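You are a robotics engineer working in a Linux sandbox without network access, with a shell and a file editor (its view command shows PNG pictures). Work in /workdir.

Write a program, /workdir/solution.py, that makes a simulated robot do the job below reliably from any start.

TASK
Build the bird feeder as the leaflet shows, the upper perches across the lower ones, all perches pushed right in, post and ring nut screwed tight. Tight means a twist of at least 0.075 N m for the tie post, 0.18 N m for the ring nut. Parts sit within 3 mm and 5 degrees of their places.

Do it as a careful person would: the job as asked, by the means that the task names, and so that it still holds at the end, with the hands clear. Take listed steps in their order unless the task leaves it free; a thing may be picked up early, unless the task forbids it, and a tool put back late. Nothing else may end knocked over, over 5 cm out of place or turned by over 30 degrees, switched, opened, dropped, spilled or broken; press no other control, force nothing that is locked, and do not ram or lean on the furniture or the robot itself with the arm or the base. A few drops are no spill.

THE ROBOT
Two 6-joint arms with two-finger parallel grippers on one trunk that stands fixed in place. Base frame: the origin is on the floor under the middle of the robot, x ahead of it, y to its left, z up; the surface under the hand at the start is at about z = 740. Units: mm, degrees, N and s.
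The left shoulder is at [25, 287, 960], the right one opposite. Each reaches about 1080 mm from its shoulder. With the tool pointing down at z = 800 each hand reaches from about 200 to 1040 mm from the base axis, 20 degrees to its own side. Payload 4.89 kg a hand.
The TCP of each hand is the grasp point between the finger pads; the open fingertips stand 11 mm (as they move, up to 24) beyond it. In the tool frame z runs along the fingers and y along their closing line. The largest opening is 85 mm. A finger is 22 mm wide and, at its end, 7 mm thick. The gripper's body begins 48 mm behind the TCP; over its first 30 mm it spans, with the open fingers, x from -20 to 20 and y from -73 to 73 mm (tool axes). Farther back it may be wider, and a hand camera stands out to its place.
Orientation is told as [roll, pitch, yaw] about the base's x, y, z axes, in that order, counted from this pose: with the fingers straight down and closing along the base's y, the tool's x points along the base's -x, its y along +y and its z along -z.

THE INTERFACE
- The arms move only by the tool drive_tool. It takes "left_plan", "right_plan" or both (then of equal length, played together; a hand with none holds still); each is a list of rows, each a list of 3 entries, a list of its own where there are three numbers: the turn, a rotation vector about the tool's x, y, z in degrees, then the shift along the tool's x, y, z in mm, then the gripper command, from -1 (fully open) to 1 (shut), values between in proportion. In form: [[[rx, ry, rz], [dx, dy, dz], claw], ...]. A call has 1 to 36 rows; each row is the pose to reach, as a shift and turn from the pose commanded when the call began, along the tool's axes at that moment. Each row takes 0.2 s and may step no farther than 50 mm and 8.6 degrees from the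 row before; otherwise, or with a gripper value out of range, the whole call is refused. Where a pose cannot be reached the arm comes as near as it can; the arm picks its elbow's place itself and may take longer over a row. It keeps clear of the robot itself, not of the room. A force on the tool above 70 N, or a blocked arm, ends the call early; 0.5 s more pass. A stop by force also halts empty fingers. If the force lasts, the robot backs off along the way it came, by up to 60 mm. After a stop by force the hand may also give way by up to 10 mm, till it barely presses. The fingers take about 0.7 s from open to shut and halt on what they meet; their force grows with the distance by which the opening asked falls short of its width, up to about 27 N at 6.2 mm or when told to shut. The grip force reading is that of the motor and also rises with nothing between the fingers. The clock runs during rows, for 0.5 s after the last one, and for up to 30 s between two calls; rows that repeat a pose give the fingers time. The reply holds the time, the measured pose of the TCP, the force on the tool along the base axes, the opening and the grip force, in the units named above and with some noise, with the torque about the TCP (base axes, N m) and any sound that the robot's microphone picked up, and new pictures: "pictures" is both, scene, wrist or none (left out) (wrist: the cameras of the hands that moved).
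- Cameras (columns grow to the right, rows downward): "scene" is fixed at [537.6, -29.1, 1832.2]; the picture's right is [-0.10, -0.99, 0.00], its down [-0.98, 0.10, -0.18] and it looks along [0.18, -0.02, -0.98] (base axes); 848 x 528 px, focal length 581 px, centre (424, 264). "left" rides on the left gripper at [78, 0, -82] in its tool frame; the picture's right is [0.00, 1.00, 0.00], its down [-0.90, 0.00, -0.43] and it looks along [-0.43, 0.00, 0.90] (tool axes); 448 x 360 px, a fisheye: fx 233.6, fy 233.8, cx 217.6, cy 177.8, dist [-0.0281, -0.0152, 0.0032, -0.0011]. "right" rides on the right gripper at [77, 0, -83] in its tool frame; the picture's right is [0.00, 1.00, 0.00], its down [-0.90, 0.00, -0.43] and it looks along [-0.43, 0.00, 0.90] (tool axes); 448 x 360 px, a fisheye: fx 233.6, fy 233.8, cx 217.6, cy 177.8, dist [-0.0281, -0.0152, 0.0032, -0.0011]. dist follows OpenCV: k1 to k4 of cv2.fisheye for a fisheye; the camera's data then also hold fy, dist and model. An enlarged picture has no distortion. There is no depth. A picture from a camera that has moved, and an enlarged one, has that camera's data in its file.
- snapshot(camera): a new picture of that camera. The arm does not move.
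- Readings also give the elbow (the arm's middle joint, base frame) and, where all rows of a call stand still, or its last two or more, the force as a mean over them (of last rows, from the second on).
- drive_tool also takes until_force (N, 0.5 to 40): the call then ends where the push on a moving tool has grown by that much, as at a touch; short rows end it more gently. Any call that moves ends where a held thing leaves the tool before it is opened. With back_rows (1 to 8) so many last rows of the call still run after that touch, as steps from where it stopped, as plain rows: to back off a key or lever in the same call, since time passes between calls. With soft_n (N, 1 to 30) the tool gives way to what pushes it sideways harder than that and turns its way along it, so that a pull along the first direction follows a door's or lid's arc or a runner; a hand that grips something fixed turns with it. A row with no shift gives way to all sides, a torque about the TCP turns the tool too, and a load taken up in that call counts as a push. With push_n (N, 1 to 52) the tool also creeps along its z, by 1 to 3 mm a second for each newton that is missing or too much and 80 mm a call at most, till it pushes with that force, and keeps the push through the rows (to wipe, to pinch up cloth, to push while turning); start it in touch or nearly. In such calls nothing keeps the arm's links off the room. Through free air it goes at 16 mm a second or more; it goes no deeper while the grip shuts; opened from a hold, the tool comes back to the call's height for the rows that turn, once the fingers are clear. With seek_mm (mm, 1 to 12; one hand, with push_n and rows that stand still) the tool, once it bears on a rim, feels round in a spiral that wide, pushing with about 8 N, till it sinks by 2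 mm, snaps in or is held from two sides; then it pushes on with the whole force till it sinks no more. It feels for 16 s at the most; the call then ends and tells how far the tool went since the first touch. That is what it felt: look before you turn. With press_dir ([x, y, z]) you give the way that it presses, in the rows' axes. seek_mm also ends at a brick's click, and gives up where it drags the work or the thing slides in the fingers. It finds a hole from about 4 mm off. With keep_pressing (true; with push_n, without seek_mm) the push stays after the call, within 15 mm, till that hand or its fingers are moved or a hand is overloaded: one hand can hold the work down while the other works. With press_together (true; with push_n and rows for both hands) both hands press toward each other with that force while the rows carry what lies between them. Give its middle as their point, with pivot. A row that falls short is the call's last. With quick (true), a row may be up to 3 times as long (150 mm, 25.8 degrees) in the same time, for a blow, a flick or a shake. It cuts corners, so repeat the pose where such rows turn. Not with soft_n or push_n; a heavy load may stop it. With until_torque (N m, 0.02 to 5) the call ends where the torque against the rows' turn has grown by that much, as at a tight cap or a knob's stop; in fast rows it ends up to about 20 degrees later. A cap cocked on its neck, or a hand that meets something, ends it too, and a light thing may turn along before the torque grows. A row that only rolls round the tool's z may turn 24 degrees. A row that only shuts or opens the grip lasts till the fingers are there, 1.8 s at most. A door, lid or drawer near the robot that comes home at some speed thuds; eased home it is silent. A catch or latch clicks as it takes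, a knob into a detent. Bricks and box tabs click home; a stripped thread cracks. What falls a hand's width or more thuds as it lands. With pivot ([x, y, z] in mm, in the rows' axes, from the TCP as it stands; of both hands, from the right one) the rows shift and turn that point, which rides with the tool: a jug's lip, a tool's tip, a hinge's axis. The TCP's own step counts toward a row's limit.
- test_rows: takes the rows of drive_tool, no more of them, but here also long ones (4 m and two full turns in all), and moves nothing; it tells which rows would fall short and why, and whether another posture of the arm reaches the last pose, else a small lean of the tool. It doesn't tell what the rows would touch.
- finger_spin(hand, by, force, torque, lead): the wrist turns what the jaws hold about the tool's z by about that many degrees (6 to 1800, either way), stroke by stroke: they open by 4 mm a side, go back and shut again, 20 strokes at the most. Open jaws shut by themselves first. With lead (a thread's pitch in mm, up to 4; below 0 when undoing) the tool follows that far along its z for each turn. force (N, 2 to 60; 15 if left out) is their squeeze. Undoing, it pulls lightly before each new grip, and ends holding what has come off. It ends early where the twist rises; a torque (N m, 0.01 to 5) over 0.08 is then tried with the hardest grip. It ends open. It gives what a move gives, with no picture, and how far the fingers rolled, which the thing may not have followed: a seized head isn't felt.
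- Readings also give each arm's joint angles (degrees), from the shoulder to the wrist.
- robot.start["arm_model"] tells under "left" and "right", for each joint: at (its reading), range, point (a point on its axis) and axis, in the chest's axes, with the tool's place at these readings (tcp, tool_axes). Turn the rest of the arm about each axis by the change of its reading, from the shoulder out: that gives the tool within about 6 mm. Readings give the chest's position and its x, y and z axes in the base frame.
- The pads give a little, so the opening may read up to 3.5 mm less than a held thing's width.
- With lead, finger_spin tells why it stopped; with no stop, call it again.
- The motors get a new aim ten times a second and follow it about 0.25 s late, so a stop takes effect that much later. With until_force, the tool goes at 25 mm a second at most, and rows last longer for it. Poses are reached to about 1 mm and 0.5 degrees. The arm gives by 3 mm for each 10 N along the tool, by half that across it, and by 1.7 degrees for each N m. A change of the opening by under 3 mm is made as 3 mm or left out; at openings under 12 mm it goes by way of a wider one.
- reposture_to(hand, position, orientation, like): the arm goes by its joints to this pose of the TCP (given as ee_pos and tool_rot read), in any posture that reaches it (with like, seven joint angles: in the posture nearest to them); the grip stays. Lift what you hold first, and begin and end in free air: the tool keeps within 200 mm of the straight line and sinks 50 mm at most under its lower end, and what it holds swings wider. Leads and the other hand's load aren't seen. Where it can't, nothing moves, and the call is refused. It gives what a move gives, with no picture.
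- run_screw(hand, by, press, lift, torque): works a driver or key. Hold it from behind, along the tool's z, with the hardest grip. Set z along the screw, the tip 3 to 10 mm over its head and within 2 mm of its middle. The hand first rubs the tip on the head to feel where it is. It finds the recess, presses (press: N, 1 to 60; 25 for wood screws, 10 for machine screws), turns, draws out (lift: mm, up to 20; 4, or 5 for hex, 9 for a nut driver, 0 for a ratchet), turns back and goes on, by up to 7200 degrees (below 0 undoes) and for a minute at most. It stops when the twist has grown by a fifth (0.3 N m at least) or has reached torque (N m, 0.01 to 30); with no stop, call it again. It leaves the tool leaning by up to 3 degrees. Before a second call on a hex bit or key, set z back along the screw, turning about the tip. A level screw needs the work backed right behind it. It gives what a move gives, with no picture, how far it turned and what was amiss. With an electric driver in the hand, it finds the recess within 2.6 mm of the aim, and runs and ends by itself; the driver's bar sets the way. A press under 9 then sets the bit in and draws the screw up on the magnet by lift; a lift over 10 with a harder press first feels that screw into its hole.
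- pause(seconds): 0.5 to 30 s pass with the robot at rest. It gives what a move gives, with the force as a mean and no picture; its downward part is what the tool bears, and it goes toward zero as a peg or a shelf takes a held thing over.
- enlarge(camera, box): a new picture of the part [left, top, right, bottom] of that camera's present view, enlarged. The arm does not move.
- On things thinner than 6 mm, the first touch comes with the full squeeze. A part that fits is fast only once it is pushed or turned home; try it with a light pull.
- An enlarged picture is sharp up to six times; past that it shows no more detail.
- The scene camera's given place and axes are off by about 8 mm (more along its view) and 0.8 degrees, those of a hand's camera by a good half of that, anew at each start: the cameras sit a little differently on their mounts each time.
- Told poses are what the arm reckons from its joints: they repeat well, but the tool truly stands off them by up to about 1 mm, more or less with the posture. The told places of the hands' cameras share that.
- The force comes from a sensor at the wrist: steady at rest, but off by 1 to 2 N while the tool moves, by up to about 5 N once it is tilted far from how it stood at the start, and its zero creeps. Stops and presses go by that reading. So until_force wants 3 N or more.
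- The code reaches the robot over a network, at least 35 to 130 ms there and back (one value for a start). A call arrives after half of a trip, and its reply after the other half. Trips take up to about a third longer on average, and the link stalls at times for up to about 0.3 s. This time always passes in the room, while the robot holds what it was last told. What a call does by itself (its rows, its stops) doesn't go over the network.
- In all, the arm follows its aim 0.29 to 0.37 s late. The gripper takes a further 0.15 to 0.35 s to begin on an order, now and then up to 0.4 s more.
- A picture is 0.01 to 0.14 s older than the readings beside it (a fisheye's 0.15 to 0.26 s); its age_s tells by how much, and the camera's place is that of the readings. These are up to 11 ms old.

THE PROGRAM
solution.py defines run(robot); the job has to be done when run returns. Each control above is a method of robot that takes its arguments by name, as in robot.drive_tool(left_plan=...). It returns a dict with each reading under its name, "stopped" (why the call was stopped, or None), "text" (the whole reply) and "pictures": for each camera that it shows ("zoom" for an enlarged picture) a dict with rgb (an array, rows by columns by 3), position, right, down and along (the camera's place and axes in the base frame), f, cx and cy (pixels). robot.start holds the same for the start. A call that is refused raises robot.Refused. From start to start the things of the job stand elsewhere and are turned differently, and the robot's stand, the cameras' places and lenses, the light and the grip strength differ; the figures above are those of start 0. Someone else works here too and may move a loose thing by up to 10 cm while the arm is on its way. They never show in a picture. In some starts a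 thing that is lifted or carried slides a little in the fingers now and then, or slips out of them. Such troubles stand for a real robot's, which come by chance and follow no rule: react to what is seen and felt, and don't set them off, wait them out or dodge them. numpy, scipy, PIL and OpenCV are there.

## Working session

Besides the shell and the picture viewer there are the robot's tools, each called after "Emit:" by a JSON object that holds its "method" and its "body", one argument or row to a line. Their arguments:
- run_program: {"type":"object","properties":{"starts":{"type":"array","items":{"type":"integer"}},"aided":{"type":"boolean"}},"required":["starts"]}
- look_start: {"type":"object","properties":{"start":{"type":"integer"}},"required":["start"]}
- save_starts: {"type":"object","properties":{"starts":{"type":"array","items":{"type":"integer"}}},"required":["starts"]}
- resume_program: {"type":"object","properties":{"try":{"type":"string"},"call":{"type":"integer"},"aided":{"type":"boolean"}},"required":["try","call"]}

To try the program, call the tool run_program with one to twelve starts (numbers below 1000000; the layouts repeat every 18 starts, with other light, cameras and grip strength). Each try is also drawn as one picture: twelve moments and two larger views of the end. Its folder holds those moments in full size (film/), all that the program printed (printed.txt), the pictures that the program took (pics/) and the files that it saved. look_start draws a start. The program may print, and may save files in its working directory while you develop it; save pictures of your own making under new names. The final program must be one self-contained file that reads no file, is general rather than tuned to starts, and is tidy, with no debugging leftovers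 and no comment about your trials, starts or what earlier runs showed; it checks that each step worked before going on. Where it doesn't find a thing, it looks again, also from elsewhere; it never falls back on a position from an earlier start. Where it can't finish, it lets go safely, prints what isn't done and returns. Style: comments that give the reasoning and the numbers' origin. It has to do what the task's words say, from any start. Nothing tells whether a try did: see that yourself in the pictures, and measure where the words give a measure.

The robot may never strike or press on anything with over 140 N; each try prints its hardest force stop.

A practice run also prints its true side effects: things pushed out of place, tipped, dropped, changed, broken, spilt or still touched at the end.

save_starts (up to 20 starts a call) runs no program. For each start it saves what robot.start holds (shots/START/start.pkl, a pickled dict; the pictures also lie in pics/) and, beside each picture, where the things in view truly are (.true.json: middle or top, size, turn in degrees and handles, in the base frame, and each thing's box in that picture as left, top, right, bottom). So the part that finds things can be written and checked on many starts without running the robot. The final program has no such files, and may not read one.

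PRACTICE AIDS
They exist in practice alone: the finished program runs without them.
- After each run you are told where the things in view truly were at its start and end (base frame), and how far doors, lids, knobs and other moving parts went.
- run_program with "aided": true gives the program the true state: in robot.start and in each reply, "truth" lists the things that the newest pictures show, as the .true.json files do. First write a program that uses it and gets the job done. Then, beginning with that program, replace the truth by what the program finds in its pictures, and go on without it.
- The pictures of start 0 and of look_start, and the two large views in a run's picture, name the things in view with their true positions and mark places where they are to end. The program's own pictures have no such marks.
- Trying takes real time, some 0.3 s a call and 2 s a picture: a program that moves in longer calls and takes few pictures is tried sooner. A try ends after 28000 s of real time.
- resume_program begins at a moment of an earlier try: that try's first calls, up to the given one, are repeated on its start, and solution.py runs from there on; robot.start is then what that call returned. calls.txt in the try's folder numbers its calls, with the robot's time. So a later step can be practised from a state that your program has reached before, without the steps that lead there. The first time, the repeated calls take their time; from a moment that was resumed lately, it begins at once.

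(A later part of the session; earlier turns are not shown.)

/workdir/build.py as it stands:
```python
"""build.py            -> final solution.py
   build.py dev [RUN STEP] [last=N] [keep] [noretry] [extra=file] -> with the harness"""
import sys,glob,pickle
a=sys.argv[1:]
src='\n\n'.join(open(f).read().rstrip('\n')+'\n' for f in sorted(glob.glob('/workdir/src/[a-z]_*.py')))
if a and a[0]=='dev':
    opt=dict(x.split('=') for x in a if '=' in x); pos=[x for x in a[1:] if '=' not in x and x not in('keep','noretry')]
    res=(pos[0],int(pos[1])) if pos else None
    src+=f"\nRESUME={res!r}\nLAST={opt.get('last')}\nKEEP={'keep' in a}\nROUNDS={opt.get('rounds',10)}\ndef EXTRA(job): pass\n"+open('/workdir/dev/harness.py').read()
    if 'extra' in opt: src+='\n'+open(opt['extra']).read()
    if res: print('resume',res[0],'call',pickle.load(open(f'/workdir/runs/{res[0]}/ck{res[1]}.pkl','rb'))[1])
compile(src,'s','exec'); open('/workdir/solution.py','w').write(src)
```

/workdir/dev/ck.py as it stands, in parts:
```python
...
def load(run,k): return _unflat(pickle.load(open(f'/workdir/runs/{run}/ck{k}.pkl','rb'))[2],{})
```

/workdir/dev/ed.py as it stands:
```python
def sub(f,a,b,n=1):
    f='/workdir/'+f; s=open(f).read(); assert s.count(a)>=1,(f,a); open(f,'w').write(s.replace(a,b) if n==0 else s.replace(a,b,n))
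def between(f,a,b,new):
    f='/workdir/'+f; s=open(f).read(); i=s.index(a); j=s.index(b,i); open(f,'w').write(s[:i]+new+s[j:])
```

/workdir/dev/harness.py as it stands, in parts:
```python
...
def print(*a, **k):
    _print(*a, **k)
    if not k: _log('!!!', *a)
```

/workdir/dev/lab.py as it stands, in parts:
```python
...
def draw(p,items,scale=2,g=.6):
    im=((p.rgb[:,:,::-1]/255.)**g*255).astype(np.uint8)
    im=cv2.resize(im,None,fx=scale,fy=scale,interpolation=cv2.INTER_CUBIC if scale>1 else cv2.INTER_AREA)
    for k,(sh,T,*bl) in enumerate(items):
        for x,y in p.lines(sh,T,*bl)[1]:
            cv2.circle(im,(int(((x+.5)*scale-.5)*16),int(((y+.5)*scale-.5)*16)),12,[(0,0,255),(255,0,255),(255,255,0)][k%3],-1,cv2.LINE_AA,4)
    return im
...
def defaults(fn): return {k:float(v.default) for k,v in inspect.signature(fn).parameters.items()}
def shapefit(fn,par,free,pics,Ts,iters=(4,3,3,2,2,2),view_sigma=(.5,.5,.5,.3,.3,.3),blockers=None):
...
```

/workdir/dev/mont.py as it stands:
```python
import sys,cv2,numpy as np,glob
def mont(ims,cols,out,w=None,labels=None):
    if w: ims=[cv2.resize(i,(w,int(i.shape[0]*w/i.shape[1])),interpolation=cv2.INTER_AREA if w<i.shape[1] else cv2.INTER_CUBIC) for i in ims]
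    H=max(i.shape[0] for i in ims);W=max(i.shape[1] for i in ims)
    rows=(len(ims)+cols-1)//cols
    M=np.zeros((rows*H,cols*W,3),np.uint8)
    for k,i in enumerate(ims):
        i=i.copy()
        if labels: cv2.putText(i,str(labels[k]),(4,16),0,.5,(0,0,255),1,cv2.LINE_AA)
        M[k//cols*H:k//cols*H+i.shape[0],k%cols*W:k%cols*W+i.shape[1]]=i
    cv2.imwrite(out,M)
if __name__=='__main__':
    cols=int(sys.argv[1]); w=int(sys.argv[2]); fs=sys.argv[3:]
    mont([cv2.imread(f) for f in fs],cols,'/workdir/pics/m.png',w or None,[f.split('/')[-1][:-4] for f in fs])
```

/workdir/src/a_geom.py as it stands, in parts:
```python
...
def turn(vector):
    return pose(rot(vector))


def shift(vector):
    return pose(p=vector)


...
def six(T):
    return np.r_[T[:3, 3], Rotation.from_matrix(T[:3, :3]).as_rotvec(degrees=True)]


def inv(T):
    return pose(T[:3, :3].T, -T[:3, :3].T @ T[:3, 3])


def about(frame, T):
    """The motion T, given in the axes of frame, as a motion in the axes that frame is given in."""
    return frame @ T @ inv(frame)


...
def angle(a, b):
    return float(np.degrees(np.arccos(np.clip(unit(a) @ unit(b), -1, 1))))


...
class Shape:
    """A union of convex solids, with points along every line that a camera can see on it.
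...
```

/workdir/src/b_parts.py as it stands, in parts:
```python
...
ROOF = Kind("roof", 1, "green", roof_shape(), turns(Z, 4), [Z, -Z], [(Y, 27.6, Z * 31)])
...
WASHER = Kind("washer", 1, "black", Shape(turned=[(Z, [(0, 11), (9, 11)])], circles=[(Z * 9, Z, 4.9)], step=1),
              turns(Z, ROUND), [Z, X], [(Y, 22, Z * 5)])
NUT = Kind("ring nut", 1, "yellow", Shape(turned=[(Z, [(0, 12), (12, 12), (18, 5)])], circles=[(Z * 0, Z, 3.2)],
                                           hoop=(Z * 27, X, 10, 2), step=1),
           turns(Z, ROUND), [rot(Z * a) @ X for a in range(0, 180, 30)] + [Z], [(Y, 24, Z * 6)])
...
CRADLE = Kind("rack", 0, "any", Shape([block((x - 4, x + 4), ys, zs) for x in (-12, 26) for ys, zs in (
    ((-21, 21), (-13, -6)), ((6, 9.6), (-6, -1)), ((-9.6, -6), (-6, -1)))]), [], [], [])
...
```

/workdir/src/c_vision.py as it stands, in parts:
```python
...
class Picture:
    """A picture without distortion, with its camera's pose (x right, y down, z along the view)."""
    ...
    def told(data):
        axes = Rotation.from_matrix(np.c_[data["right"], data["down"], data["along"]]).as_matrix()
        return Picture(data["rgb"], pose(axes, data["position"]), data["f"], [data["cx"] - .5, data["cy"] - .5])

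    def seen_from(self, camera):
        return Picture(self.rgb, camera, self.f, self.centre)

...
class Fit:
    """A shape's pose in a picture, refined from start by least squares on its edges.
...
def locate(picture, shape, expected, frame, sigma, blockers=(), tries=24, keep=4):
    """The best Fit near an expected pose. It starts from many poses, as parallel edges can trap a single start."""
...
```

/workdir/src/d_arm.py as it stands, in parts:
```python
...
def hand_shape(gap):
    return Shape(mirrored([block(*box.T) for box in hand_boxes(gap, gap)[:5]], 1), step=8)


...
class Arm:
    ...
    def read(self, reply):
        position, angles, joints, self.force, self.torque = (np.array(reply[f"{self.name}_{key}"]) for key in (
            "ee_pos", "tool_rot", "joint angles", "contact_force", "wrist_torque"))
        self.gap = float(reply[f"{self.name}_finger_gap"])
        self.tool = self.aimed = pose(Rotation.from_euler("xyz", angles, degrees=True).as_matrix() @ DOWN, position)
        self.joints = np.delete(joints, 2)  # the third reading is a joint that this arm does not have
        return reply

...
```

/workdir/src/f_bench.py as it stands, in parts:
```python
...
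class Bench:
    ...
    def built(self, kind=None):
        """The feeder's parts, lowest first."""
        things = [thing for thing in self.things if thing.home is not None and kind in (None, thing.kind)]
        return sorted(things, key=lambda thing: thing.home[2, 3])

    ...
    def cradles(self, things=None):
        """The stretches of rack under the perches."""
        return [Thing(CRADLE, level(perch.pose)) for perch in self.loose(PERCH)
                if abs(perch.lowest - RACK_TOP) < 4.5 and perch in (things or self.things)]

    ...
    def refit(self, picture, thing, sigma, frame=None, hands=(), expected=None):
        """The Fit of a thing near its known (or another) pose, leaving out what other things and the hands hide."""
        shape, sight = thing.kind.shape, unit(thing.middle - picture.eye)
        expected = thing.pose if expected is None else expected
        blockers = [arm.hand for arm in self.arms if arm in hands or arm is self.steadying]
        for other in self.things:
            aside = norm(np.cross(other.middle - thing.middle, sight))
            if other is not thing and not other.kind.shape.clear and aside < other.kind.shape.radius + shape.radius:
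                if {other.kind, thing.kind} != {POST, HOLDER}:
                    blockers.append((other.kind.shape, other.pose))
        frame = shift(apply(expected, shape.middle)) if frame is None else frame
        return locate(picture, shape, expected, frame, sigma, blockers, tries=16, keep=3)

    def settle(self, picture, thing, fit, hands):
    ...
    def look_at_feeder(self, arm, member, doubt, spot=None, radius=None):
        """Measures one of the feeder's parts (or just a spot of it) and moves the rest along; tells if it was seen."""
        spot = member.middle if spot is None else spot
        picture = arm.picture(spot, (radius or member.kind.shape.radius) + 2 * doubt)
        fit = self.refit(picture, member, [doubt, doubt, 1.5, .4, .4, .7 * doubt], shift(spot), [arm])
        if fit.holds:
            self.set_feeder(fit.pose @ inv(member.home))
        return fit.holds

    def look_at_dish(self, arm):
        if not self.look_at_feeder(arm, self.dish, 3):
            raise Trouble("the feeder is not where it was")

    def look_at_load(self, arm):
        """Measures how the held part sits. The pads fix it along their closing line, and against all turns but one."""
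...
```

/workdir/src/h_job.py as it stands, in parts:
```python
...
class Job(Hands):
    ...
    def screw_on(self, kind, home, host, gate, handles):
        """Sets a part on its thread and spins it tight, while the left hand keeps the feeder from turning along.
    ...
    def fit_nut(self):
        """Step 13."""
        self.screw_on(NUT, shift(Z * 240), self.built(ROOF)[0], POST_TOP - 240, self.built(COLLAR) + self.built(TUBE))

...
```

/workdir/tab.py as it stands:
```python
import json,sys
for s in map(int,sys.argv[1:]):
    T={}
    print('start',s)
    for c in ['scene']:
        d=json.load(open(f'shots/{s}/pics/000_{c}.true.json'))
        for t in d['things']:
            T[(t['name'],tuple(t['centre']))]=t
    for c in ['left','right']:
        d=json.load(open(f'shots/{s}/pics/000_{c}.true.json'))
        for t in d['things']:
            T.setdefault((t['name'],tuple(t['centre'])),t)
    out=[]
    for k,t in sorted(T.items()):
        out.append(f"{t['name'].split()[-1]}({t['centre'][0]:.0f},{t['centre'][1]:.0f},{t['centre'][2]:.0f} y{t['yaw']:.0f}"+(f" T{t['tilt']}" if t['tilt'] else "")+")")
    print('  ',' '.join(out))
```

```bash
cd /workdir; python3 dev/mont.py 3 520 runs/019*/fits/0486_ringnut.jpg runs/019*/fits/0493_ringnut.jpg runs/019*/fits/0532_ringnut.jpg; ls runs/019*/pics | head; python3 tab.py 1; python3 tab.py 2 | grep -i nut
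```

```text
525_zoom.json
525_zoom.png
528_zoom.json
528_zoom.png
534_zoom.json
534_zoom.png
541_zoom.json
541_zoom.png
542_zoom.json
542_zoom.png
start 1
   roof(993,-260,765 y-21 T11) port(691,357,763 y-174) port(730,230,763 y174) port(781,443,763 y22) port(857,255,763 y50) perch(720,-168,762 y-90) perch(762,-168,762 y-90) perch(804,-168,762 y-90) perch(846,-168,762 y-90) collar(913,413,781 y11) collar(1007,316,772 y3) washer(859,-352,753 y176) dish(840,73,754 y-106) tube(754,339,769 y15) tube(787,220,769 y-176) post(820,-328,866 y-90)
```

View /workdir/pics/m.png

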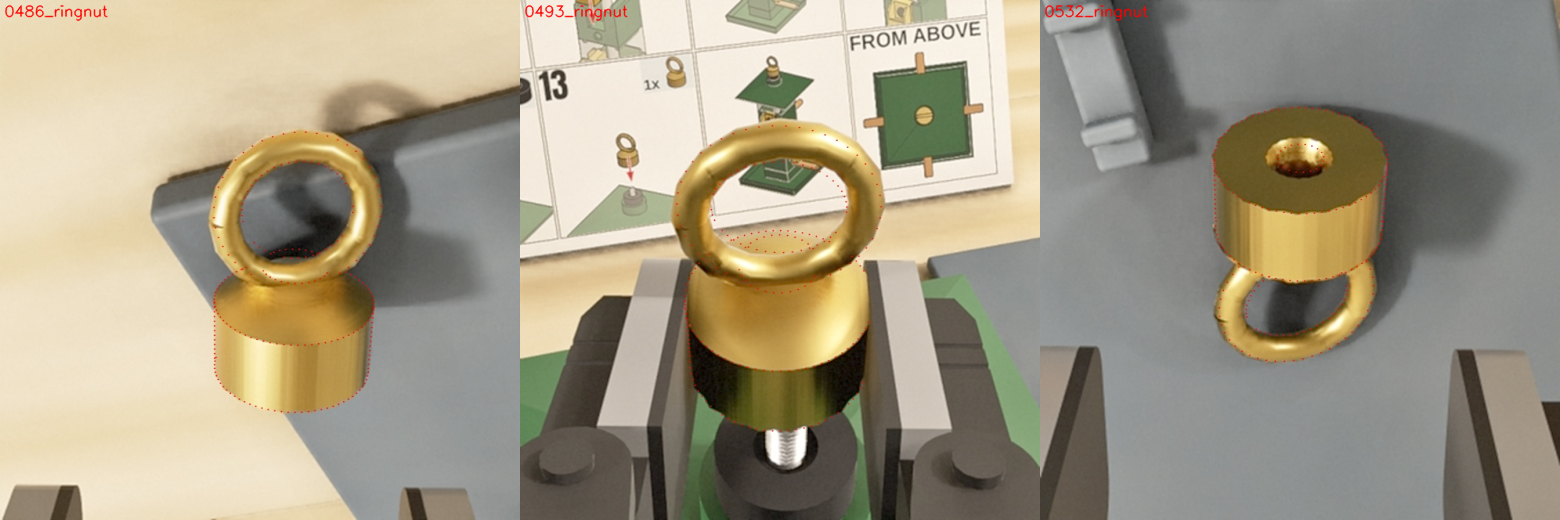

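```bash
cd /workdir; cat dev/lab.py | head -60; cat dev/ck.py | head -40; python3 - <<'E'
import cv2
im=cv2.imread('/workdir/runs/019_start37/fits/0493_ringnut.jpg'); print(im.shape)
a=im[150:800,200:700]
im=cv2.imread('/workdir/runs/019_start37/fits/0486_ringnut.jpg')
b=im[150:800,270:770]
import numpy as np
cv2.imwrite('/workdir/pics/m.png',cv2.resize(np.hstack([a,b]),None,fx=1.4,fy=1.4))
E
```

```text
"""offline helpers on top of the real sources"""
import sys,pickle,inspect,glob,json,time,os
sys.path.insert(0,'/workdir/dev')
from mont import mont
for _f in sorted(glob.glob('/workdir/src/[a-y]_*.py')): exec(compile(open(_f).read(),_f,'exec'))
np.set_printoptions(precision=2,suppress=True,linewidth=200)
def draw(p,items,scale=2,g=.6):
    im=((p.rgb[:,:,::-1]/255.)**g*255).astype(np.uint8)
    im=cv2.resize(im,None,fx=scale,fy=scale,interpolation=cv2.INTER_CUBIC if scale>1 else cv2.INTER_AREA)
    for k,(sh,T,*bl) in enumerate(items):
        for x,y in p.lines(sh,T,*bl)[1]:
            cv2.circle(im,(int(((x+.5)*scale-.5)*16),int(((y+.5)*scale-.5)*16)),12,[(0,0,255),(255,0,255),(255,255,0)][k%3],-1,cv2.LINE_AA,4)
    return im
def lines5(p,shape,T,blockers=()):
    eye=apply(inv(T),p.eye); P,xy,ac,l=p.lines(shape,T,blockers)
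    allp=apply(T,shape.points+shape.radii[:,None]*unit(np.cross(shape.directions,shape.points-eye)))
    return P,xy,ac,l,cKDTree(allp).query(P)[1]
def defaults(fn): return {k:float(v.default) for k,v in inspect.signature(fn).parameters.items()}
def shapefit(fn,par,free,pics,Ts,iters=(4,3,3,2,2,2),view_sigma=(.5,.5,.5,.3,.3,.3),blockers=None):
    par=dict(par); T0=[T.copy() for T in Ts]; Ts=list(Ts); n=len(free); m=len(pics); p0=np.array([par[k] for k in free])
    for r in iters:
        sh=fn(**par); D=[]
        for k in free:
            s2=fn(**{**par,k:par[k]+.004})
            f=lambda s:np.c_[s.points,s.radii,np.abs(s.directions)]
            dist,j=cKDTree(f(s2)).query(f(sh))
            D.append(np.where(dist[:,None]<.02,np.c_[s2.points[j]-sh.points,s2.radii[j]-sh.radii]/.004,0))
        D=np.array(D).reshape(n,len(sh.points),4); Js=[];O=[];S=[]
        for v,(p,T) in enumerate(zip(pics,Ts)):
            P,xy,ac,l,idx=lines5(p,sh,T,blockers[v] if blockers else ()); o,s=p.edges_near(xy,ac,r)
            J=np.zeros((len(o),n+6*m)); J[:,n+6*v:n+6*v+6]=np.c_[l,np.radians(np.cross(P-T[:3,3],l))]
            side=unit(np.cross(sh.directions[idx]@T[:3,:3].T,P-p.eye))
            J[:,:n]=np.einsum('knj,nj->nk',D[:,idx,:3],l@T[:3,:3])+D[:,idx,3].T*(side*l).sum(1)[:,None]
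            Js.append(J);O.append(o);S.append(s)
        J=np.vstack(Js);o=np.concatenate(O);s=np.concatenate(S)
        pr=np.r_[np.full(n,1.),np.tile(1/np.array(view_sigma)**2,m)]
        cur=np.r_[np.array([par[k] for k in free])-p0,np.concatenate([np.r_[T[:3,3]-A[:3,3],six(T@inv(A))[3:]] for T,A in zip(Ts,T0)])]
        d=np.zeros(J.shape[1])
        for it in range(5):
            w=s**2/(1+((o-J@d)/(r*.3))**2)**2
            H=J.T@(J*w[:,None])+np.diag(pr)
            # a common pose offset is free
            C=np.kron(np.ones((m,m))/m,np.diag(1/np.array(view_sigma)**2))*.995
            H[n:,n:]-=C; g=pr*cur; g[n:]-=C@cur[n:]
            d=np.linalg.solve(H,J.T@(w*o)-g)
        for i,k in enumerate(free): par[k]+=d[i]
        Ts=[about(shift(T[:3,3]),motion(d[n+6*v:n+6*v+6]))@T for v,T in enumerate(Ts)]
    sd=np.sqrt(np.diag(np.linalg.inv(H)))
    print(' '.join(f'{k}={par[k]:.2f}({sd[i]:.2f})' for i,k in enumerate(free)),'score',np.mean(s*np.exp(-o**2)))
    return par,Ts
M0={'left':motion(np.array([-2.65,7.33,3.43,-0.43,-0.38,-0.15])),'right':motion(np.array([-0.41,1.68,-3.71,0.03,-0.16,-0.18]))}
def logpics(run,ids):
    L=pickle.load(open(f'/workdir/runs/{run}/log.pkl','rb')); out=[]
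    for i in ids:
        p=Picture.told(L[i]['pic']); out.append(p.seen_from(p.camera@M0[L[i]['cam']]))
    return out
def truth(n): 
    T={}
    for c in ['scene','left','right']:
        for t in json.load(open(f'/workdir/shots/{n}/pics/000_{c}.true.json'))['things']: T.setdefault((t['name'],tuple(t['centre'])),t)
"""load a checkpoint offline"""
from lab import *
import lab
_KINDS = {k.name + str(k.count): k for k in KINDS + [HOLDER, CRADLE]}
def _unflat(o, memo):
    if o[0] == '@robot': return None
    if o[0] == '@kind': return _KINDS[o[1]]
    if o[0] == '@ref': return memo[o[1]]
    if o[0] == '@obj':
        x = memo[o[1]] = object.__new__(getattr(lab,o[2]))
        for k, v in o[3].items(): setattr(x, k, _unflat(v, memo))
        return x
    if o[0] == '@seq': return {'list': list, 'tuple': tuple}[o[1]](_unflat(v, memo) for v in o[2])
    return o[1]
def load(run,k): return _unflat(pickle.load(open(f'/workdir/runs/{run}/ck{k}.pkl','rb'))[2],{})
(896, 896, 3)
```

View /workdir/pics/m.png

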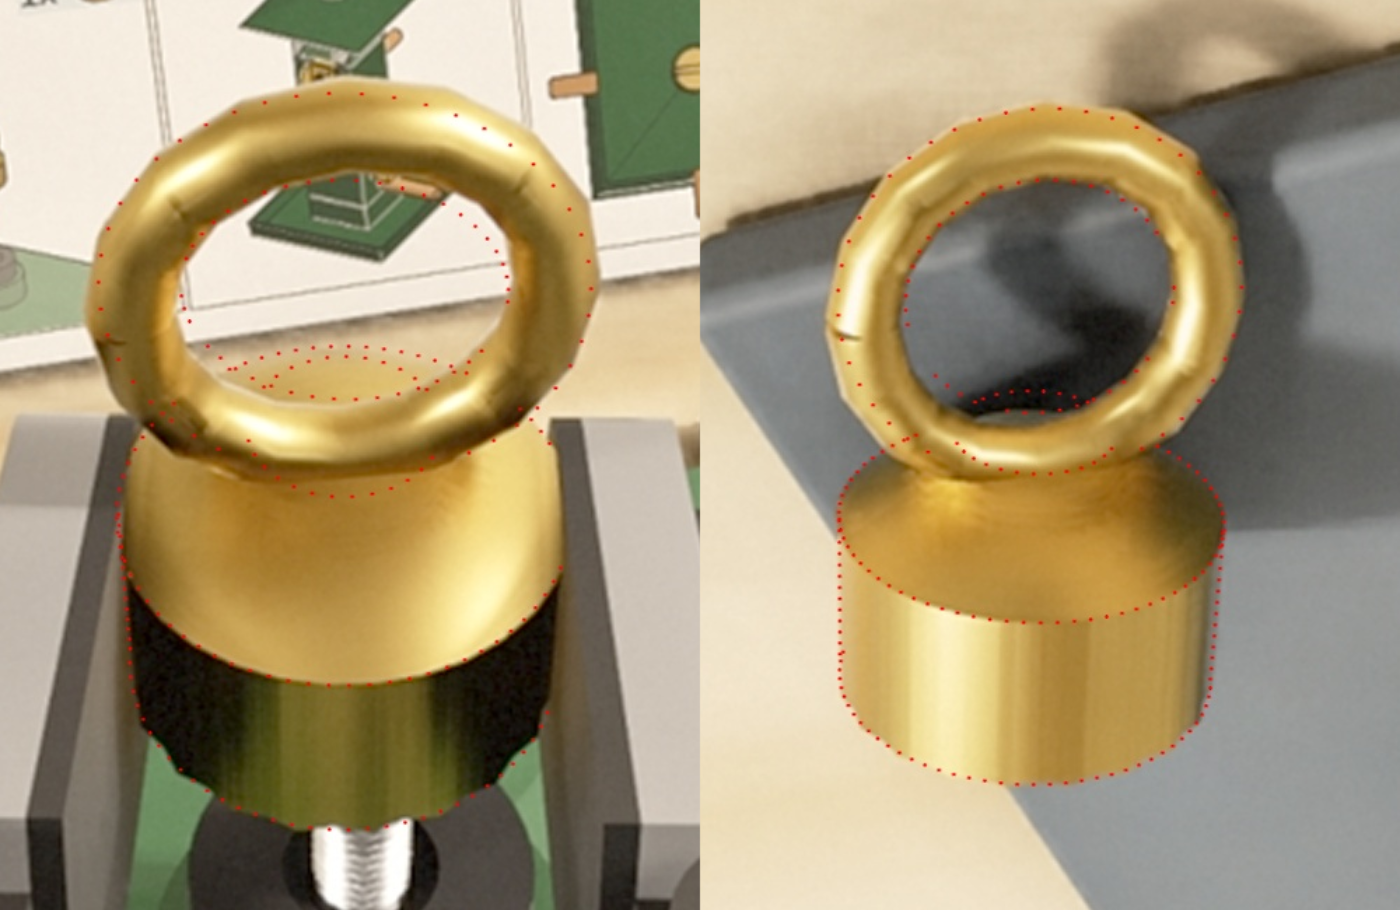

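```bash
cd /workdir/dev; cat > nutfit.py <<'E'
from lab import *
fs=sorted(glob.glob('/workdir/runs/019_start37/fits/*ringnut.pkl'))
pics=[];Ts=[];bl=[]
for f in fs:
    d=pickle.load(open(f,'rb')); p=Picture(d['rgb'],d['camera'],d['f'],d['centre'])
    if p.size.max()<300: continue
    pics.append(p);Ts.append(d['pose']);bl.append([(hand_shape(s),T) for s,T in d['blockers'] if not isinstance(s,str)]); print(f,p.size)
def fn(R=12,h=12,h2=17,r2=3,zc=27,rr=10,w=2,hole=3.2):
    return Shape(turned=[(Z, [(0, R), (h, R), (h2, r2)])], circles=[(Z * 0, Z, hole)],hoop=(Z * zc, X, rr, w), step=1)
par=defaults(fn); par['hole']=4.4
par,T2=shapefit(fn,par,['h','zc','rr','w','hole'],pics,Ts,iters=(8,6,4,3,3,2,2,2),view_sigma=(2,2,2,4,4,4),blockers=bl)
sh=fn(**par)
for p,T,b in zip(pics,T2,bl):
    print(Fit(p,sh,T,T,shift(T[:3,3]),[1]*6,b).score, Fit(p,NUT.shape,T,T,shift(T[:3,3]),[1]*6,b).score, six(T@inv(Ts[pics.index(p)]))[3:], T[:3,3]-Ts[pics.index(p)][:3,3])
cv2.imwrite('/workdir/pics/m.png',np.hstack([draw(p,[(sh,T,b)],2)[130:800,200:720] for p,T,b in zip(pics[:3],T2,bl)]))
E
python3 nutfit.py; W=200 ../lg 018_start37 16 16 | grep -i "fit washer\|check"
```

```text
/workdir/runs/019_start37/fits/0486_ringnut.pkl [448 448]
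/workdir/runs/019_start37/fits/0493_ringnut.pkl [448 448]
/workdir/runs/019_start37/fits/0532_ringnut.pkl [448 448]
/workdir/runs/019_start37/fits/0564_ringnut.pkl [448 448]
h=12.17(0.07) zc=26.62(0.11) rr=10.34(0.04) w=2.07(0.02) hole=4.56(0.04) score 0.5185299788072399
0.48350931921642754 0.41541445743589683 [-4.16  2.64 -0.82] [-0.29  0.21  0.09]
0.4278607680233262 0.3213348897732348 [-0.53 -0.36  7.72] [-1.12  0.08  1.55]
0.5325346447184982 0.4378209681957919 [-0.25  0.06  0.14] [-0.09 -0.14  0.01]
0.5322462015306233 0.45730990254104886 [-0.41  0.11  0.25] [-0.04 -0.05 -0.09]
 #462 fit washer 0.66 n154 at [859. -354.3 753.4] moved [-0.8 0.2 2.1 -0.2 -0.3 -1.1] vs truth [0. -2.3 0.4]
 #462 fit washer 0.65 n154 at [859. -354.3 753.5] moved [-0. 0. 0. 0. -0.1 -0.3] vs truth [-0. -2.3 0.5]
 #468 fit washer 0.43 n133 at [732.4 46.2 1008.6] moved [0.3 0.1 0.3 0. -0.2 0. ] vs truth [1.4 -1.8 -0.4]
 #468 fit washer 0.43 n133 at [732.4 46.2 1008.6] moved [0.3 0.1 0.3 0. -0.2 0.1] vs truth [1.4 -1.8 -0.4]
 #477 fit washer 0.57 n150 at [734.5 47.2 975.8] moved [-0.7 1.3 0.4 -0.1 0. 0. ] vs truth [0.5 -1.8 0.8]
 #477 fit washer 0.54 n150 at [734.2 47.1 976.3] moved [-0.6 1.1 0.9 -0.1 -0. 0. ] vs truth [0.2 -1.9 1.3]
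 #477 fit washer 0.57 n150 at [734.5 47.3 975.6] moved [-0.7 1.4 0.2 -0.1 0.1 -0. ] vs truth [0.5 -1.7 0.6]
 check washer [(0.57, array([-0.7, 1.3, 0.4, -0.1, 0. , 0. ])), (0.54, array([-0.6, 1.1, 0.9, -0.1, -0. , 0. ])), (0.57, array([-0.7, 1.4, 0.2, -0.1, 0.1, -0. ]))]
```

View /workdir/pics/m.png

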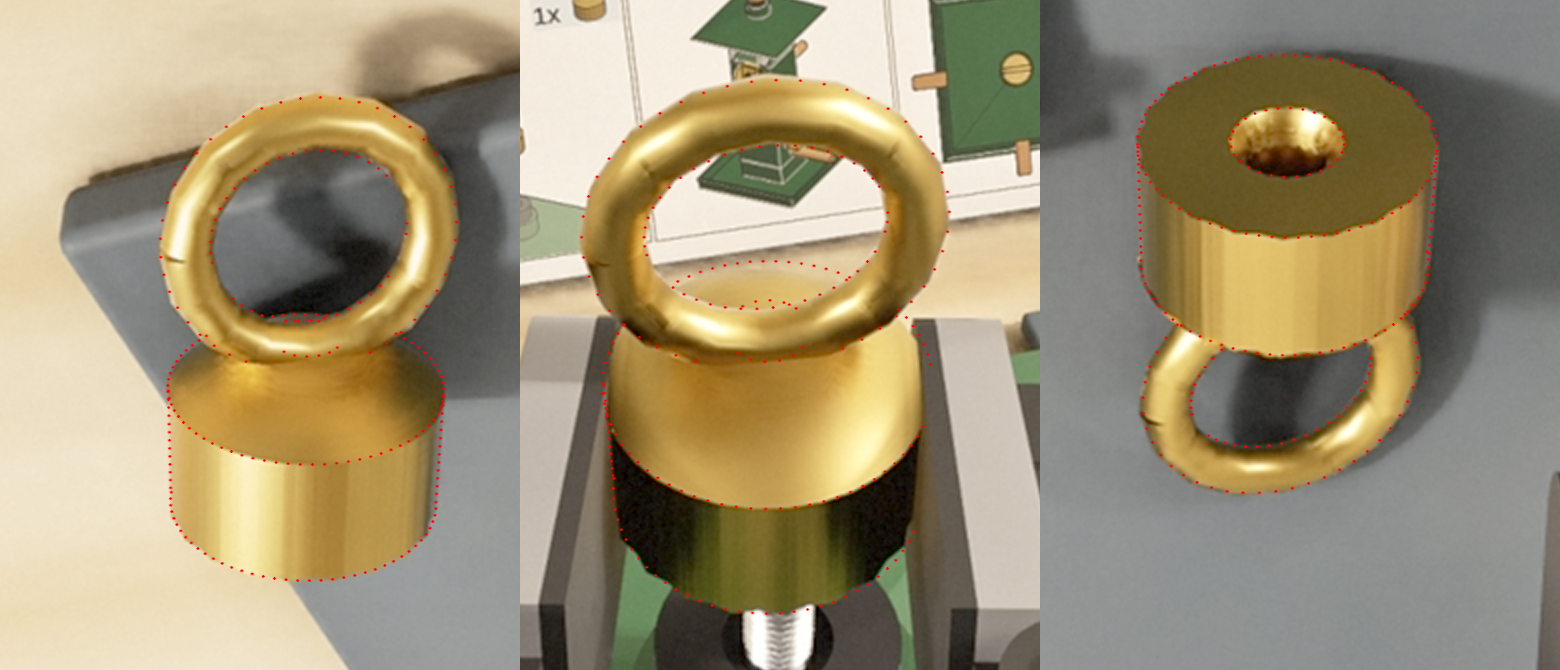

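```bash
cd /workdir/dev; cat > rk.py <<'E'
from ck import *
job=load('018_start37',1)
d=pickle.load(open('/workdir/runs/019_start37/fits/0532_ringnut.pkl','rb')); p=Picture(d['rgb'],d['camera'],d['f'],d['centre'])
its=[(CRADLE.shape,c.pose) for c in job.cradles()]
for c in job.cradles(): print(six(c.pose))
ims=[draw(p,its,1.6)]
import glob
for f in sorted(glob.glob('/workdir/runs/018_start37/pics/*_zoom.json')):
    j=json.load(open(f))
    if j['position'][2]<1200 and abs(j['position'][1]+190)<90 and len(ims)<2 and j['position'][2]<1000:
        from PIL import Image
        j['rgb']=np.array(Image.open(f[:-4]+'png').convert('RGB')); q=Picture.told(j); print(f)
        tool=q.camera@inv(job.right.camera)
        ims.append(draw(q.seen_from(about(tool,job.right.mount)@q.camera),its,1.6))
cv2.imwrite('/workdir/pics/m.png',np.hstack(ims))
E
python3 rk.py
```

```text
[ 803.98 -169.43  761.76   -0.     -0.    -90.02]
[ 762.28 -170.01  760.34   -0.     -0.    -90.07]
[ 720.11 -169.86  760.68   -0.     -0.    -90.04]
[ 846.27 -169.8   760.98   -0.     -0.    -90.01]
/workdir/runs/018_start37/pics/034_zoom.json
```

View /workdir/pics/m.png

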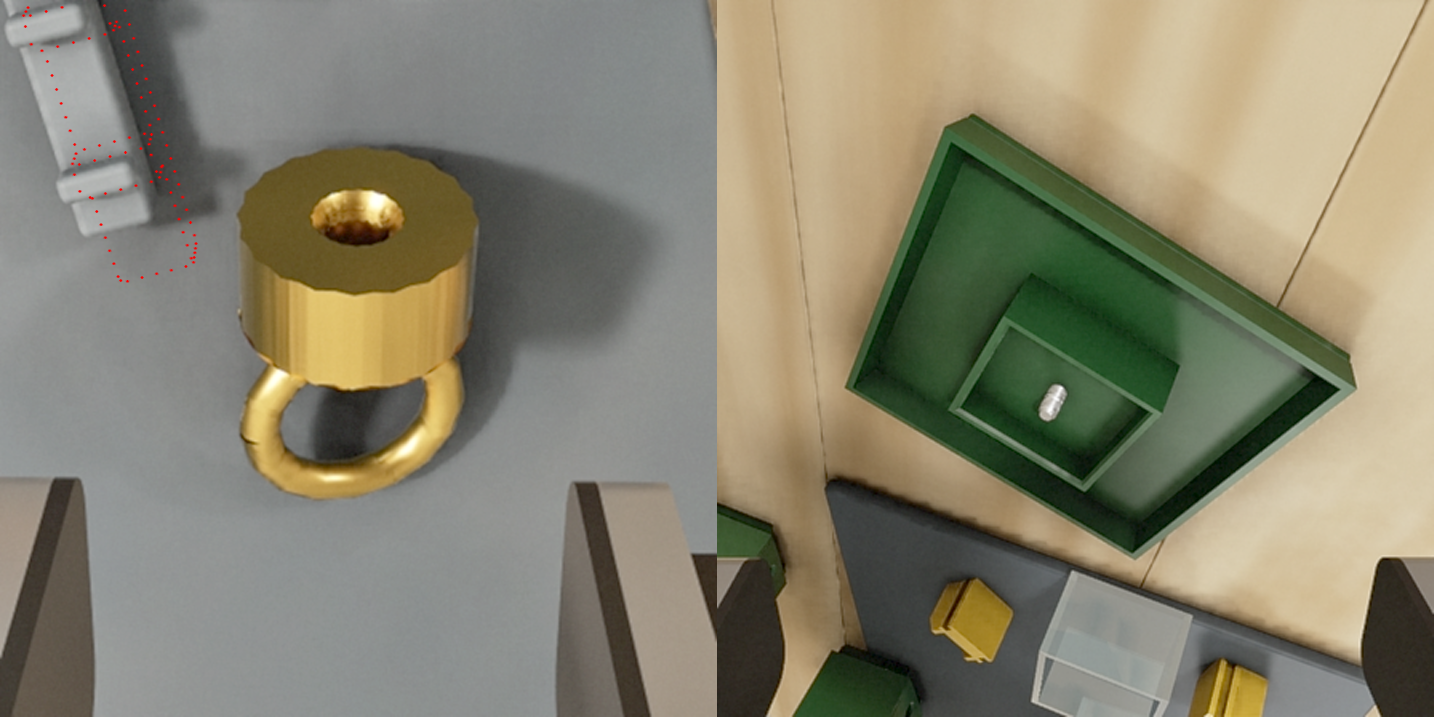

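```bash
cd /workdir; python3 - <<'E'
exec(open('dev/ed.py').read())
sub('src/b_parts.py','''Shape(turned=[(Z, [(0, 12), (12, 12), (18, 5)])], circles=[(Z * 0, Z, 3.2)],
                                           hoop=(Z * 27, X, 10, 2), step=1),''','''Shape(turned=[(Z, [(0, 12), (12.1, 12), (17, 3)])], circles=[(Z * 0, Z, 4.55)],
                                           hoop=(Z * 26.6, X, 10.35, 2.07), step=1),''')
sub('src/f_bench.py','''        return locate(picture, shape, expected, frame, sigma, blockers, tries=16, keep=3)
''','''        roll = 0
        if thing.kind is NUT:
            # Gripping or spinning leaves its ring at any angle. That is allowed for in the fit, but not passed on.
            roll = six(inv(expected) @ locate(picture, shape, expected, expected, [2, 2, 2, 2, 2, 55], blockers).pose)[5]
        fit = locate(picture, shape, expected @ turn(Z * roll), frame, sigma, blockers, tries=16, keep=3)
        fit.pose = fit.pose @ turn(Z * -roll)
        return fit
''')
sub('src/f_bench.py','''and moves the rest along; tells if it was seen."""''','''and moves the rest along; returns the Fit."""''')
sub('src/f_bench.py','''        return fit.holds

    def look_at_dish(self, arm):
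        if not self.look_at_feeder(arm, self.dish, 3):
''','''        return fit

    def look_at_dish(self, arm):
        fit = self.look_at_feeder(arm, self.dish, 3)
        # From some poses the hand or the roof hides the dish, and then the picture says nothing against it.
        if fit.count > 120 and not fit.holds:
''')
sub('src/h_job.py','''self.screw_on(NUT, shift(Z * 240), self.built(ROOF)[0],''','''self.screw_on(NUT, shift(Z * 240), self.built(WASHER)[0],''')
E
grep -n "look_at_feeder" src/*.py; python3 build.py dev 018_start37 17 keep rounds=4
```

```text
src/f_bench.py:288:    def look_at_feeder(self, arm, member, doubt, spot=None, radius=None):
src/f_bench.py:298:        fit = self.look_at_feeder(arm, self.dish, 3)
src/h_job.py:44:            self.look_at_feeder(arm, host, 1.5)
src/h_job.py:65:        self.look_at_feeder(arm, post, 1.5, apply(post.pose, Z * 215), 30)
resume 018_start37 call 477
```

Emit:
{"method": "resume_program", "body": {
  "try": "018_start37",
  "call": 477,
  "aided": true
}}

```text
start 37: the program ran to its end; ended at 1436 s after 46 calls; force stops 0; side effects: none; picture: runs/020_start37/film.png
truly, at the start (base frame, mm): seed dish middle [840.0, 73.0, 754.0], turned -106.0 degrees; port collar middle [913.0, 413.0, 781.0], turned 11.0 degrees; feeding port middle [730.0, 230.0, 763.0], turned 174.0 degrees; perch middle [720.0, -168.0, 762.0], turned -90.0 degrees; feeding port middle [691.0, 357.0, 763.0], turned -174.0 degrees; perch middle [762.0, -168.0, 762.0], turned -90.0 degrees; seed tube middle [754.0, 339.0, 769.0], turned 15.0 degrees; port collar middle [1007.0, 316.0, 772.0], turned 3.0 degrees; feeding port middle [781.0, 443.0, 763.0], turned 22.0 degrees; perch middle [804.0, -168.0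, 762.0], turned -90.0 degrees; feeding port middle [857.0, 255.0, 763.0], turned 50.0 degrees; perch middle [846.0, -168.0, 762.0], turned -90.0 degrees; seed tube middle [787.0, 220.0, 769.0], turned -176.0 degrees; feeder roof middle [993.0, -260.0, 765.0], turned -21.0 degrees; rain washer middle [859.0, -352.0, 753.0], turned 176.0 degrees; tie post middle [820.0, -328.0, 866.0], turned -90.0 degrees
truly, at the end (base frame, mm): seed dish middle [733.0, 48.0, 754.0], turned 90.0 degrees; port collar middle [732.0, 48.0, 878.0], turned 90.0 degrees; perch middle [732.0, 97.0, 863.0], turned 89.0 degrees; feeding port middle [700.0, 48.0, 800.0], turned -180.0 degrees; seed tube middle [732.0, 48.0, 834.0], turned 90.0 degrees; port collar middle [733.0, 48.0, 790.0], turned -180.0 degrees; perch middle [683.0, 49.0, 775.0], turned 179.0 degrees; feeding port middle [732.0, 81.0, 888.0], turned 90.0 degrees; seed tube middle [732.0, 48.0, 922.0], turned -179.0 degrees; feeder roof middle [732.0, 48.0, 953.0], turned 1.0 degrees; rain washer middle [732.0, 48.0, 975.0], turned -152.0 degrees; tie post middle [733.0, 48.0, 873.0], turned -170.0 degrees; ring nut middle [733.0, 48.0, 1000.0], turned -4.0 degrees
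```

```bash
cd /workdir; W=260 ./lg 020 17 | grep -v "plan L" | head -90; cat runs/020*/printed.txt | tail -5
```

```text
=== 17 ring nut call 477 sim 0s real
 #478 1176s r 23 p[348.9 -399.2 981.2] r[-0. 0. -0.] F[0.7 -0.8 -0.3] g32.9
 #479 1184s l 27 p[733.7 129.9 916.1] r[1. -60. -91.] F[1.2 1.4 -1.8] g66.8
 #480 fit dish 0.50 n562 at [731.8 48.9 753.4] moved [-3. 1.4 -0.5 -0.3 0.5 0.1] vs truth [-1.2 -0.1 -0.6]
 #481 1186s l 2 p[732. 132.5 915.6] r[-0. -60. -89.] F[1.6 1.3 -3.2] g66.8
 #482 1190s l 16 {'until_force': 5} p[731.8 75.7 883.2] r[0. -60. -90.] F[1.7 2.4 -2.5] g66.8
 #483 1192s l 1 p[731.9 75.9 883.2] r[0. -60. -90.] F[1.4 2.1 -2. ] g55.9
 plan R 9.3 z[0.4 -0.2 -0.9] x[-0.8 0.3 -0.5] z[0.8 -0.2 -0.5] x[0.5 -0.1 0.9]
 plan R 9.3 z[0.4 -0.2 -0.9] x[-0.8 0.3 -0.5] z[0.8 -0.2 -0.5] x[0.5 -0.1 0.9]
 #484 1197s r 13 p[655.7 -331.7 827.7] r[-3. -30. -21.] F[0.4 -1.4 -0.9] g32.9
 #485 1198s r 1 p[655.7 -331.8 827.7] r[-3. -30. -21.] F[0.3 -1.5 -0.9] g36.0
 #486 fit ring nut 0.20 n226 at [692.3 -345.6 756. ] moved [1.4 4.5 -0.6 -0.4 -0.1 21.8] vs truth [6.3 -5.6 -1. ]
 #486 fit ring nut 0.21 n226 at [690. -344.1 757.8] moved [0. 5.6 3. 0.7 -0. -1.6] vs truth [4. -4.1 0.8]
 recognised ring nut 0.50 at [687.4 -343.4 756.5] up [0.9 -0.2 -0.3]
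 #486 fit ring nut 0.51 n220 at [687.3 -343.3 756.5] moved [0.2 -0. 0.1 -0. -0.2 2.3] vs truth [1.3 -3.3 -0.5]
 #486 fit ring nut 0.51 n220 at [687.3 -343.3 756.6] moved [-0.1 0.1 0.1 -0.1 -0.2 -0. ] vs truth [1.3 -3.3 -0.4]
 plan R 10.9 z[0.6 -0.1 -0.8] x[-0.8 0.3 -0.6] z[0.9 -0.2 -0.3] x[0.3 -0.1 1. ]
 #487 1202s r 3 p[656.1 -338.6 831.7] r[5. -35. -23.] F[0.9 -1.1 -1.5] g36.0
 #488 1206s r 16 {'until_force': 5} p[692.2 -346.4 778.2] r[5. -35. -23.] F[0.5 -0.6 -0.6] g36.0
 #489 1207s r 1 p[692.2 -346.3 778.2] r[6. -34. -23.] F[0.4 -0.8 -0.5] g23.2
 #490 1210s r 9 p[692.3 -346.1 822.4] r[6. -34. -23.] F[0.7 -0.4 -1.9] g23.2
 plan R 7.5 z[0.9 -0.2 -0.3] x[0.3 -0.1 1. ]
 #491 1216s r 28 p[743.6 -0.7 1078. ] r[-45. 61. 116.] F[0.9 -0.9 -1.1] g23.2
 #492 1219s r 11 p[715.2 53.4 1010.2] r[0. 75. 165.] F[-0.1 -0.7 -1.2] g23.2
 #493 fit ring nut 0.40 n198 at [731.5 48.1 1023.4] moved [1.9 1.3 0.6 0.4 -0.4 4.3] vs truth [0.5 -2.9 0.4]
 #493 fit ring nut 0.28 n194 at [732.2 48.1 1022.6] moved [-0.3 1.3 -0.6 -0.2 0. 0.4] vs truth [1.2 -2.9 -0.4]
 #493 fit ring nut 0.40 n198 at [731.5 48.1 1023.4] moved [1.9 1.3 0.6 0.4 -0.4 4.3] vs truth [0.5 -2.9 0.4]
 #493 fit ring nut 0.38 n199 at [731.3 48.4 1023.7] moved [0.4 1. -1.7 -0.3 0.7 1.3] vs truth [0.3 -2.6 0.7]
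 #494 fit dish 0.00 n0 at [731.8 48.9 753.4] moved [0. 0. 0. 0. 0. 0.] vs truth [-1.2 -0.1 -0.6]
 #495 fit washer 0.48 n110 at [733.1 46.3 976.6] moved [0.9 -2.9 1.7 0. 0. 0. ] vs truth [1.1 -2.7 1.6]
 #496 1221s r 2 p[716. 51.3 1000.2] r[3. 74. 168.] F[0.1 -1.1 -1.4] g23.2
 #497 1224s r 12 {'until_force': 8} p[716.2 51.1 997.2] r[3. 74. 168.] F[0.7 -0.6 0.3] g23.2 STOP: the force on the tool changed by as much as was asked
 left 5.6 8
 #498 1225s r 2 {'until_force': 10} p[717. 50.5 1001.4] r[4. 74. 169.] F[0.3 -1.1 -2.2] g23.2
 #499 fit ring nut 0.41 n198 at [733.5 45.6 1014.7] moved [0.4 0.6 0.1 1.3 -1.3 5. ] vs truth [0.5 -2.4 0.7]
 #499 fit ring nut 0.39 n199 at [733.5 45.8 1014.8] moved [0.2 -0. -0.2 -0.1 -0.5 -0.1] vs truth [0.5 -2.2 0.8]
 #499 fit ring nut 0.41 n198 at [733.5 45.6 1014.7] moved [0.4 0.6 0.1 1.3 -1.3 5. ] vs truth [0.5 -2.4 0.7]
 #499 fit ring nut 0.42 n198 at [733.7 45.6 1014.3] moved [-0.1 0.6 -0.2 -0.4 -1.7 -1.5] vs truth [0.7 -2.4 0.3]
 #500 fit washer 0.35 n75 at [733.3 46.2 976.3] moved [0.2 -0.1 -0.3 -0. 0. -0.1] vs truth [1.3 -2.8 1.3]
 #501 1227s r 2 p[716.5 52.1 1000.6] r[4. 75. 169.] F[0.3 -0.6 -1.6] g23.2
 #502 1230s r 12 {'until_force': 8} p[717.4 50.9 993.1] r[3. 75. 168.] F[1.5 -0.5 -0.4] g23.2 STOP: the force on the tool changed by as much as was asked
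 left 2.1 8
 #503 1231s r 1 p[717.4 50.9 993.2] r[2. 75. 168.] F[0.4 -1. -0.7] g34.0
 #504 1234s r 9 p[656.5 65.7 1009.8] r[4. 74. 169.] F[0.2 -1.2 -0.7] g34.0
 #505 fit dish 0.45 n29 at [732.9 47. 754.8] moved [0. 0.9 -0. 0. -0. -0.4] vs truth [-0.1 -1. 0.8]
 #506 fit ring nut 0.55 n226 at [733.8 45.9 1005.8] moved [-0.7 1.1 1.1 -0.3 0.4 6.2] vs truth [0.8 -2.1 -0.2]
 #506 fit ring nut 0.54 n225 at [733.8 46. 1005.8] moved [1.2 0.5 1.1 0.1 0.2 0. ] vs truth [0.8 -2. -0.2]
 #506 fit ring nut 0.55 n226 at [733.8 45.9 1005.8] moved [-0.7 1.1 1.1 -0.3 0.4 6.2] vs truth [0.8 -2.1 -0.2]
 #506 fit ring nut 0.53 n225 at [733.4 46.1 1006.1] moved [1.1 0.1 1.4 0.1 0.3 0. ] vs truth [0.4 -1.9 0.1]
 #506 fit ring nut 0.55 n226 at [733.8 45.9 1005.8] moved [-0.7 1.1 1.1 -0.3 0.4 6.2] vs truth [0.8 -2.1 -0.2]
 #506 fit ring nut 0.55 n225 at [733.7 46. 1005.9] moved [1.1 0.3 1.3 0.4 0.4 0.1] vs truth [0.7 -2. -0.1]
 check ring nut [(0.54, array([1.2, 0.5, 1.1, 0.1, 0.2, 0. ])), (0.53, array([1.1, 0.1, 1.4, 0.1, 0.3, 0. ])), (0.55, array([1.1, 0.3, 1.3, 0.4, 0.4, 0.1]))]
 plan R 0.3 z[-0. -0. -1.] x[-0.9 -0.5 0. ]
 #507 1243s r 36 p[734.8 49.3 1077.2] r[-1. -1. 32.] F[0.3 -0.2 -0.2] g34.0
 #508 1244s r 2 p[733.7 46.7 1076.8] r[0. 0. 30.] F[-0.6 -0.3 -0.5] g34.0
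 #509 fit dish 0.63 n183 at [734.5 47.2 754.1] moved [1.6 0.2 -0.7 -0. -0.1 0.3] vs truth [1.5 -0.8 0.1]
 plan R 0.4 z[0. -0. -1.] x[-0.9 -0.5 -0. ]
 #510 1245s r 2 p[734.1 47.9 1076.6] r[0. 0. 30.] F[-0.1 0. -0.8] g34.0
 #511 1249s r 16 {'until_force': 5} p[734.4 47.4 1011. ] r[0. 0. 30.] F[0. -0.2 -0.6] g34.0
 #512 1251s r 1 p[734.4 47.4 1011.1] r[0. 0. 30.] F[0. 0.3 0. ] g23.6
 #513 1316s r finger_spin {'hand': 'right', 'by': 1800, 'force': 20, 'torque': 0.24, 'lead': 1} p[734.3 47.3 1008.5] r[0. 0. -129.] F[0.8 -0.6 -0.7] g35.2 fingers rolled: 1060.0 strokes: 7
 #514 1379s r finger_spin {'hand': 'right', 'by': 1800, 'force': 20, 'torque': 0.24, 'lead': 1} p[734.6 47.5 1006. ] r[-1. 0. -129.] F[-0.7 -1. 0.1] g35.2 fingers rolled: 900.0 strokes: 6
 #515 1415s r finger_spin {'hand': 'right', 'by': 1800, 'force': 20, 'torque': 0.24, 'lead': 1} p[733.5 47.5 1005.7] r[1. 1. -28.] F[-0.2 -0.9 -0.4] g35.2 fingers rolled: 258.0 strokes: 4 stopped: the twist at the wrist rose to the torque asked for
 #516 1416s r 1 p[733.5 47.6 1005.7] r[1. 1. -28.] F[0.2 -0.7 -0.2] g35.2
 #517 1419s r 9 p[733.9 46.3 1070.5] r[1. 1. -28.] F[-0.3 -1.1 -0.8] g35.2
 #518 1420s l 1 p[731.9 75.8 883. ] r[0. -60. -90.] F[1.1 1.5 -2.6] g67.2
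 #519 1423s l 9 p[731.6 131.9 915.2] r[0. -60. -90.] F[0.6 1.1 -2.7] g67.2
 #520 fit dish 0.60 n188 at [734.7 47.3 753.4] moved [0.2 0.1 -0.7 0. -0.1 -0. ] vs truth [1.7 -0.7 -0.6]
 #521 fit ring nut 0.53 n185 at [733.3 47.2 999.9] moved [0.2 -0.5 1.1 0.3 0.1 -3.2] vs truth [0.3 -0.8 -0.1]
 #521 fit ring nut 0.51 n186 at [733.5 47.1 999.4] moved [0.3 -0.4 0.6 0.1 0.2 0. ] vs truth [0.5 -0.9 -0.6]
 #521 fit ring nut 0.53 n185 at [733.3 47.2 999.9] moved [0.2 -0.5 1.1 0.3 0.1 -3.2] vs truth [0.3 -0.8 -0.1]
 #521 fit ring nut 0.55 n186 at [733.3 47.2 1000. ] moved [0.2 -0.6 1.2 -0. 0.2 -0. ] vs truth [0.3 -0.8 0. ]
 #521 fit ring nut 0.53 n185 at [733.3 47.2 999.9] moved [0.2 -0.5 1.1 0.3 0.1 -3.2] vs truth [0.3 -0.8 -0.1]
 #521 fit ring nut 0.56 n186 at [733.2 47.3 1000.2] moved [0.2 -0.7 1.4 -0.2 0.3 -0.1] vs truth [0.2 -0.7 0.2]
 check ring nut [(0.51, array([0.3, -0.4, 0.6, 0.1, 0.2, 0. ])), (0.55, array([0.2, -0.6, 1.2, -0. , 0.2, -0. ])), (0.56, array([0.2, -0.7, 1.4, -0.2, 0.3, -0.1]))]
=== 18 end call 521 sim 1423s real
 #522 1429s r 23 p[351.2 -400.9 979.9] r[-0. 0. 0.] F[0. 0.2 0.2] g35.2
 #523 1436s l 30 p[350.3 400.3 979.6] r[-0. 0. -0.] F[-0.4 1.1 0.5] g67.2
mounts [[3.68, -0.36, 1.4, -0.04, -0.26, 0.0], [1.19, 0.83, -10.06, 0.6, 0.03, -0.45]]
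```

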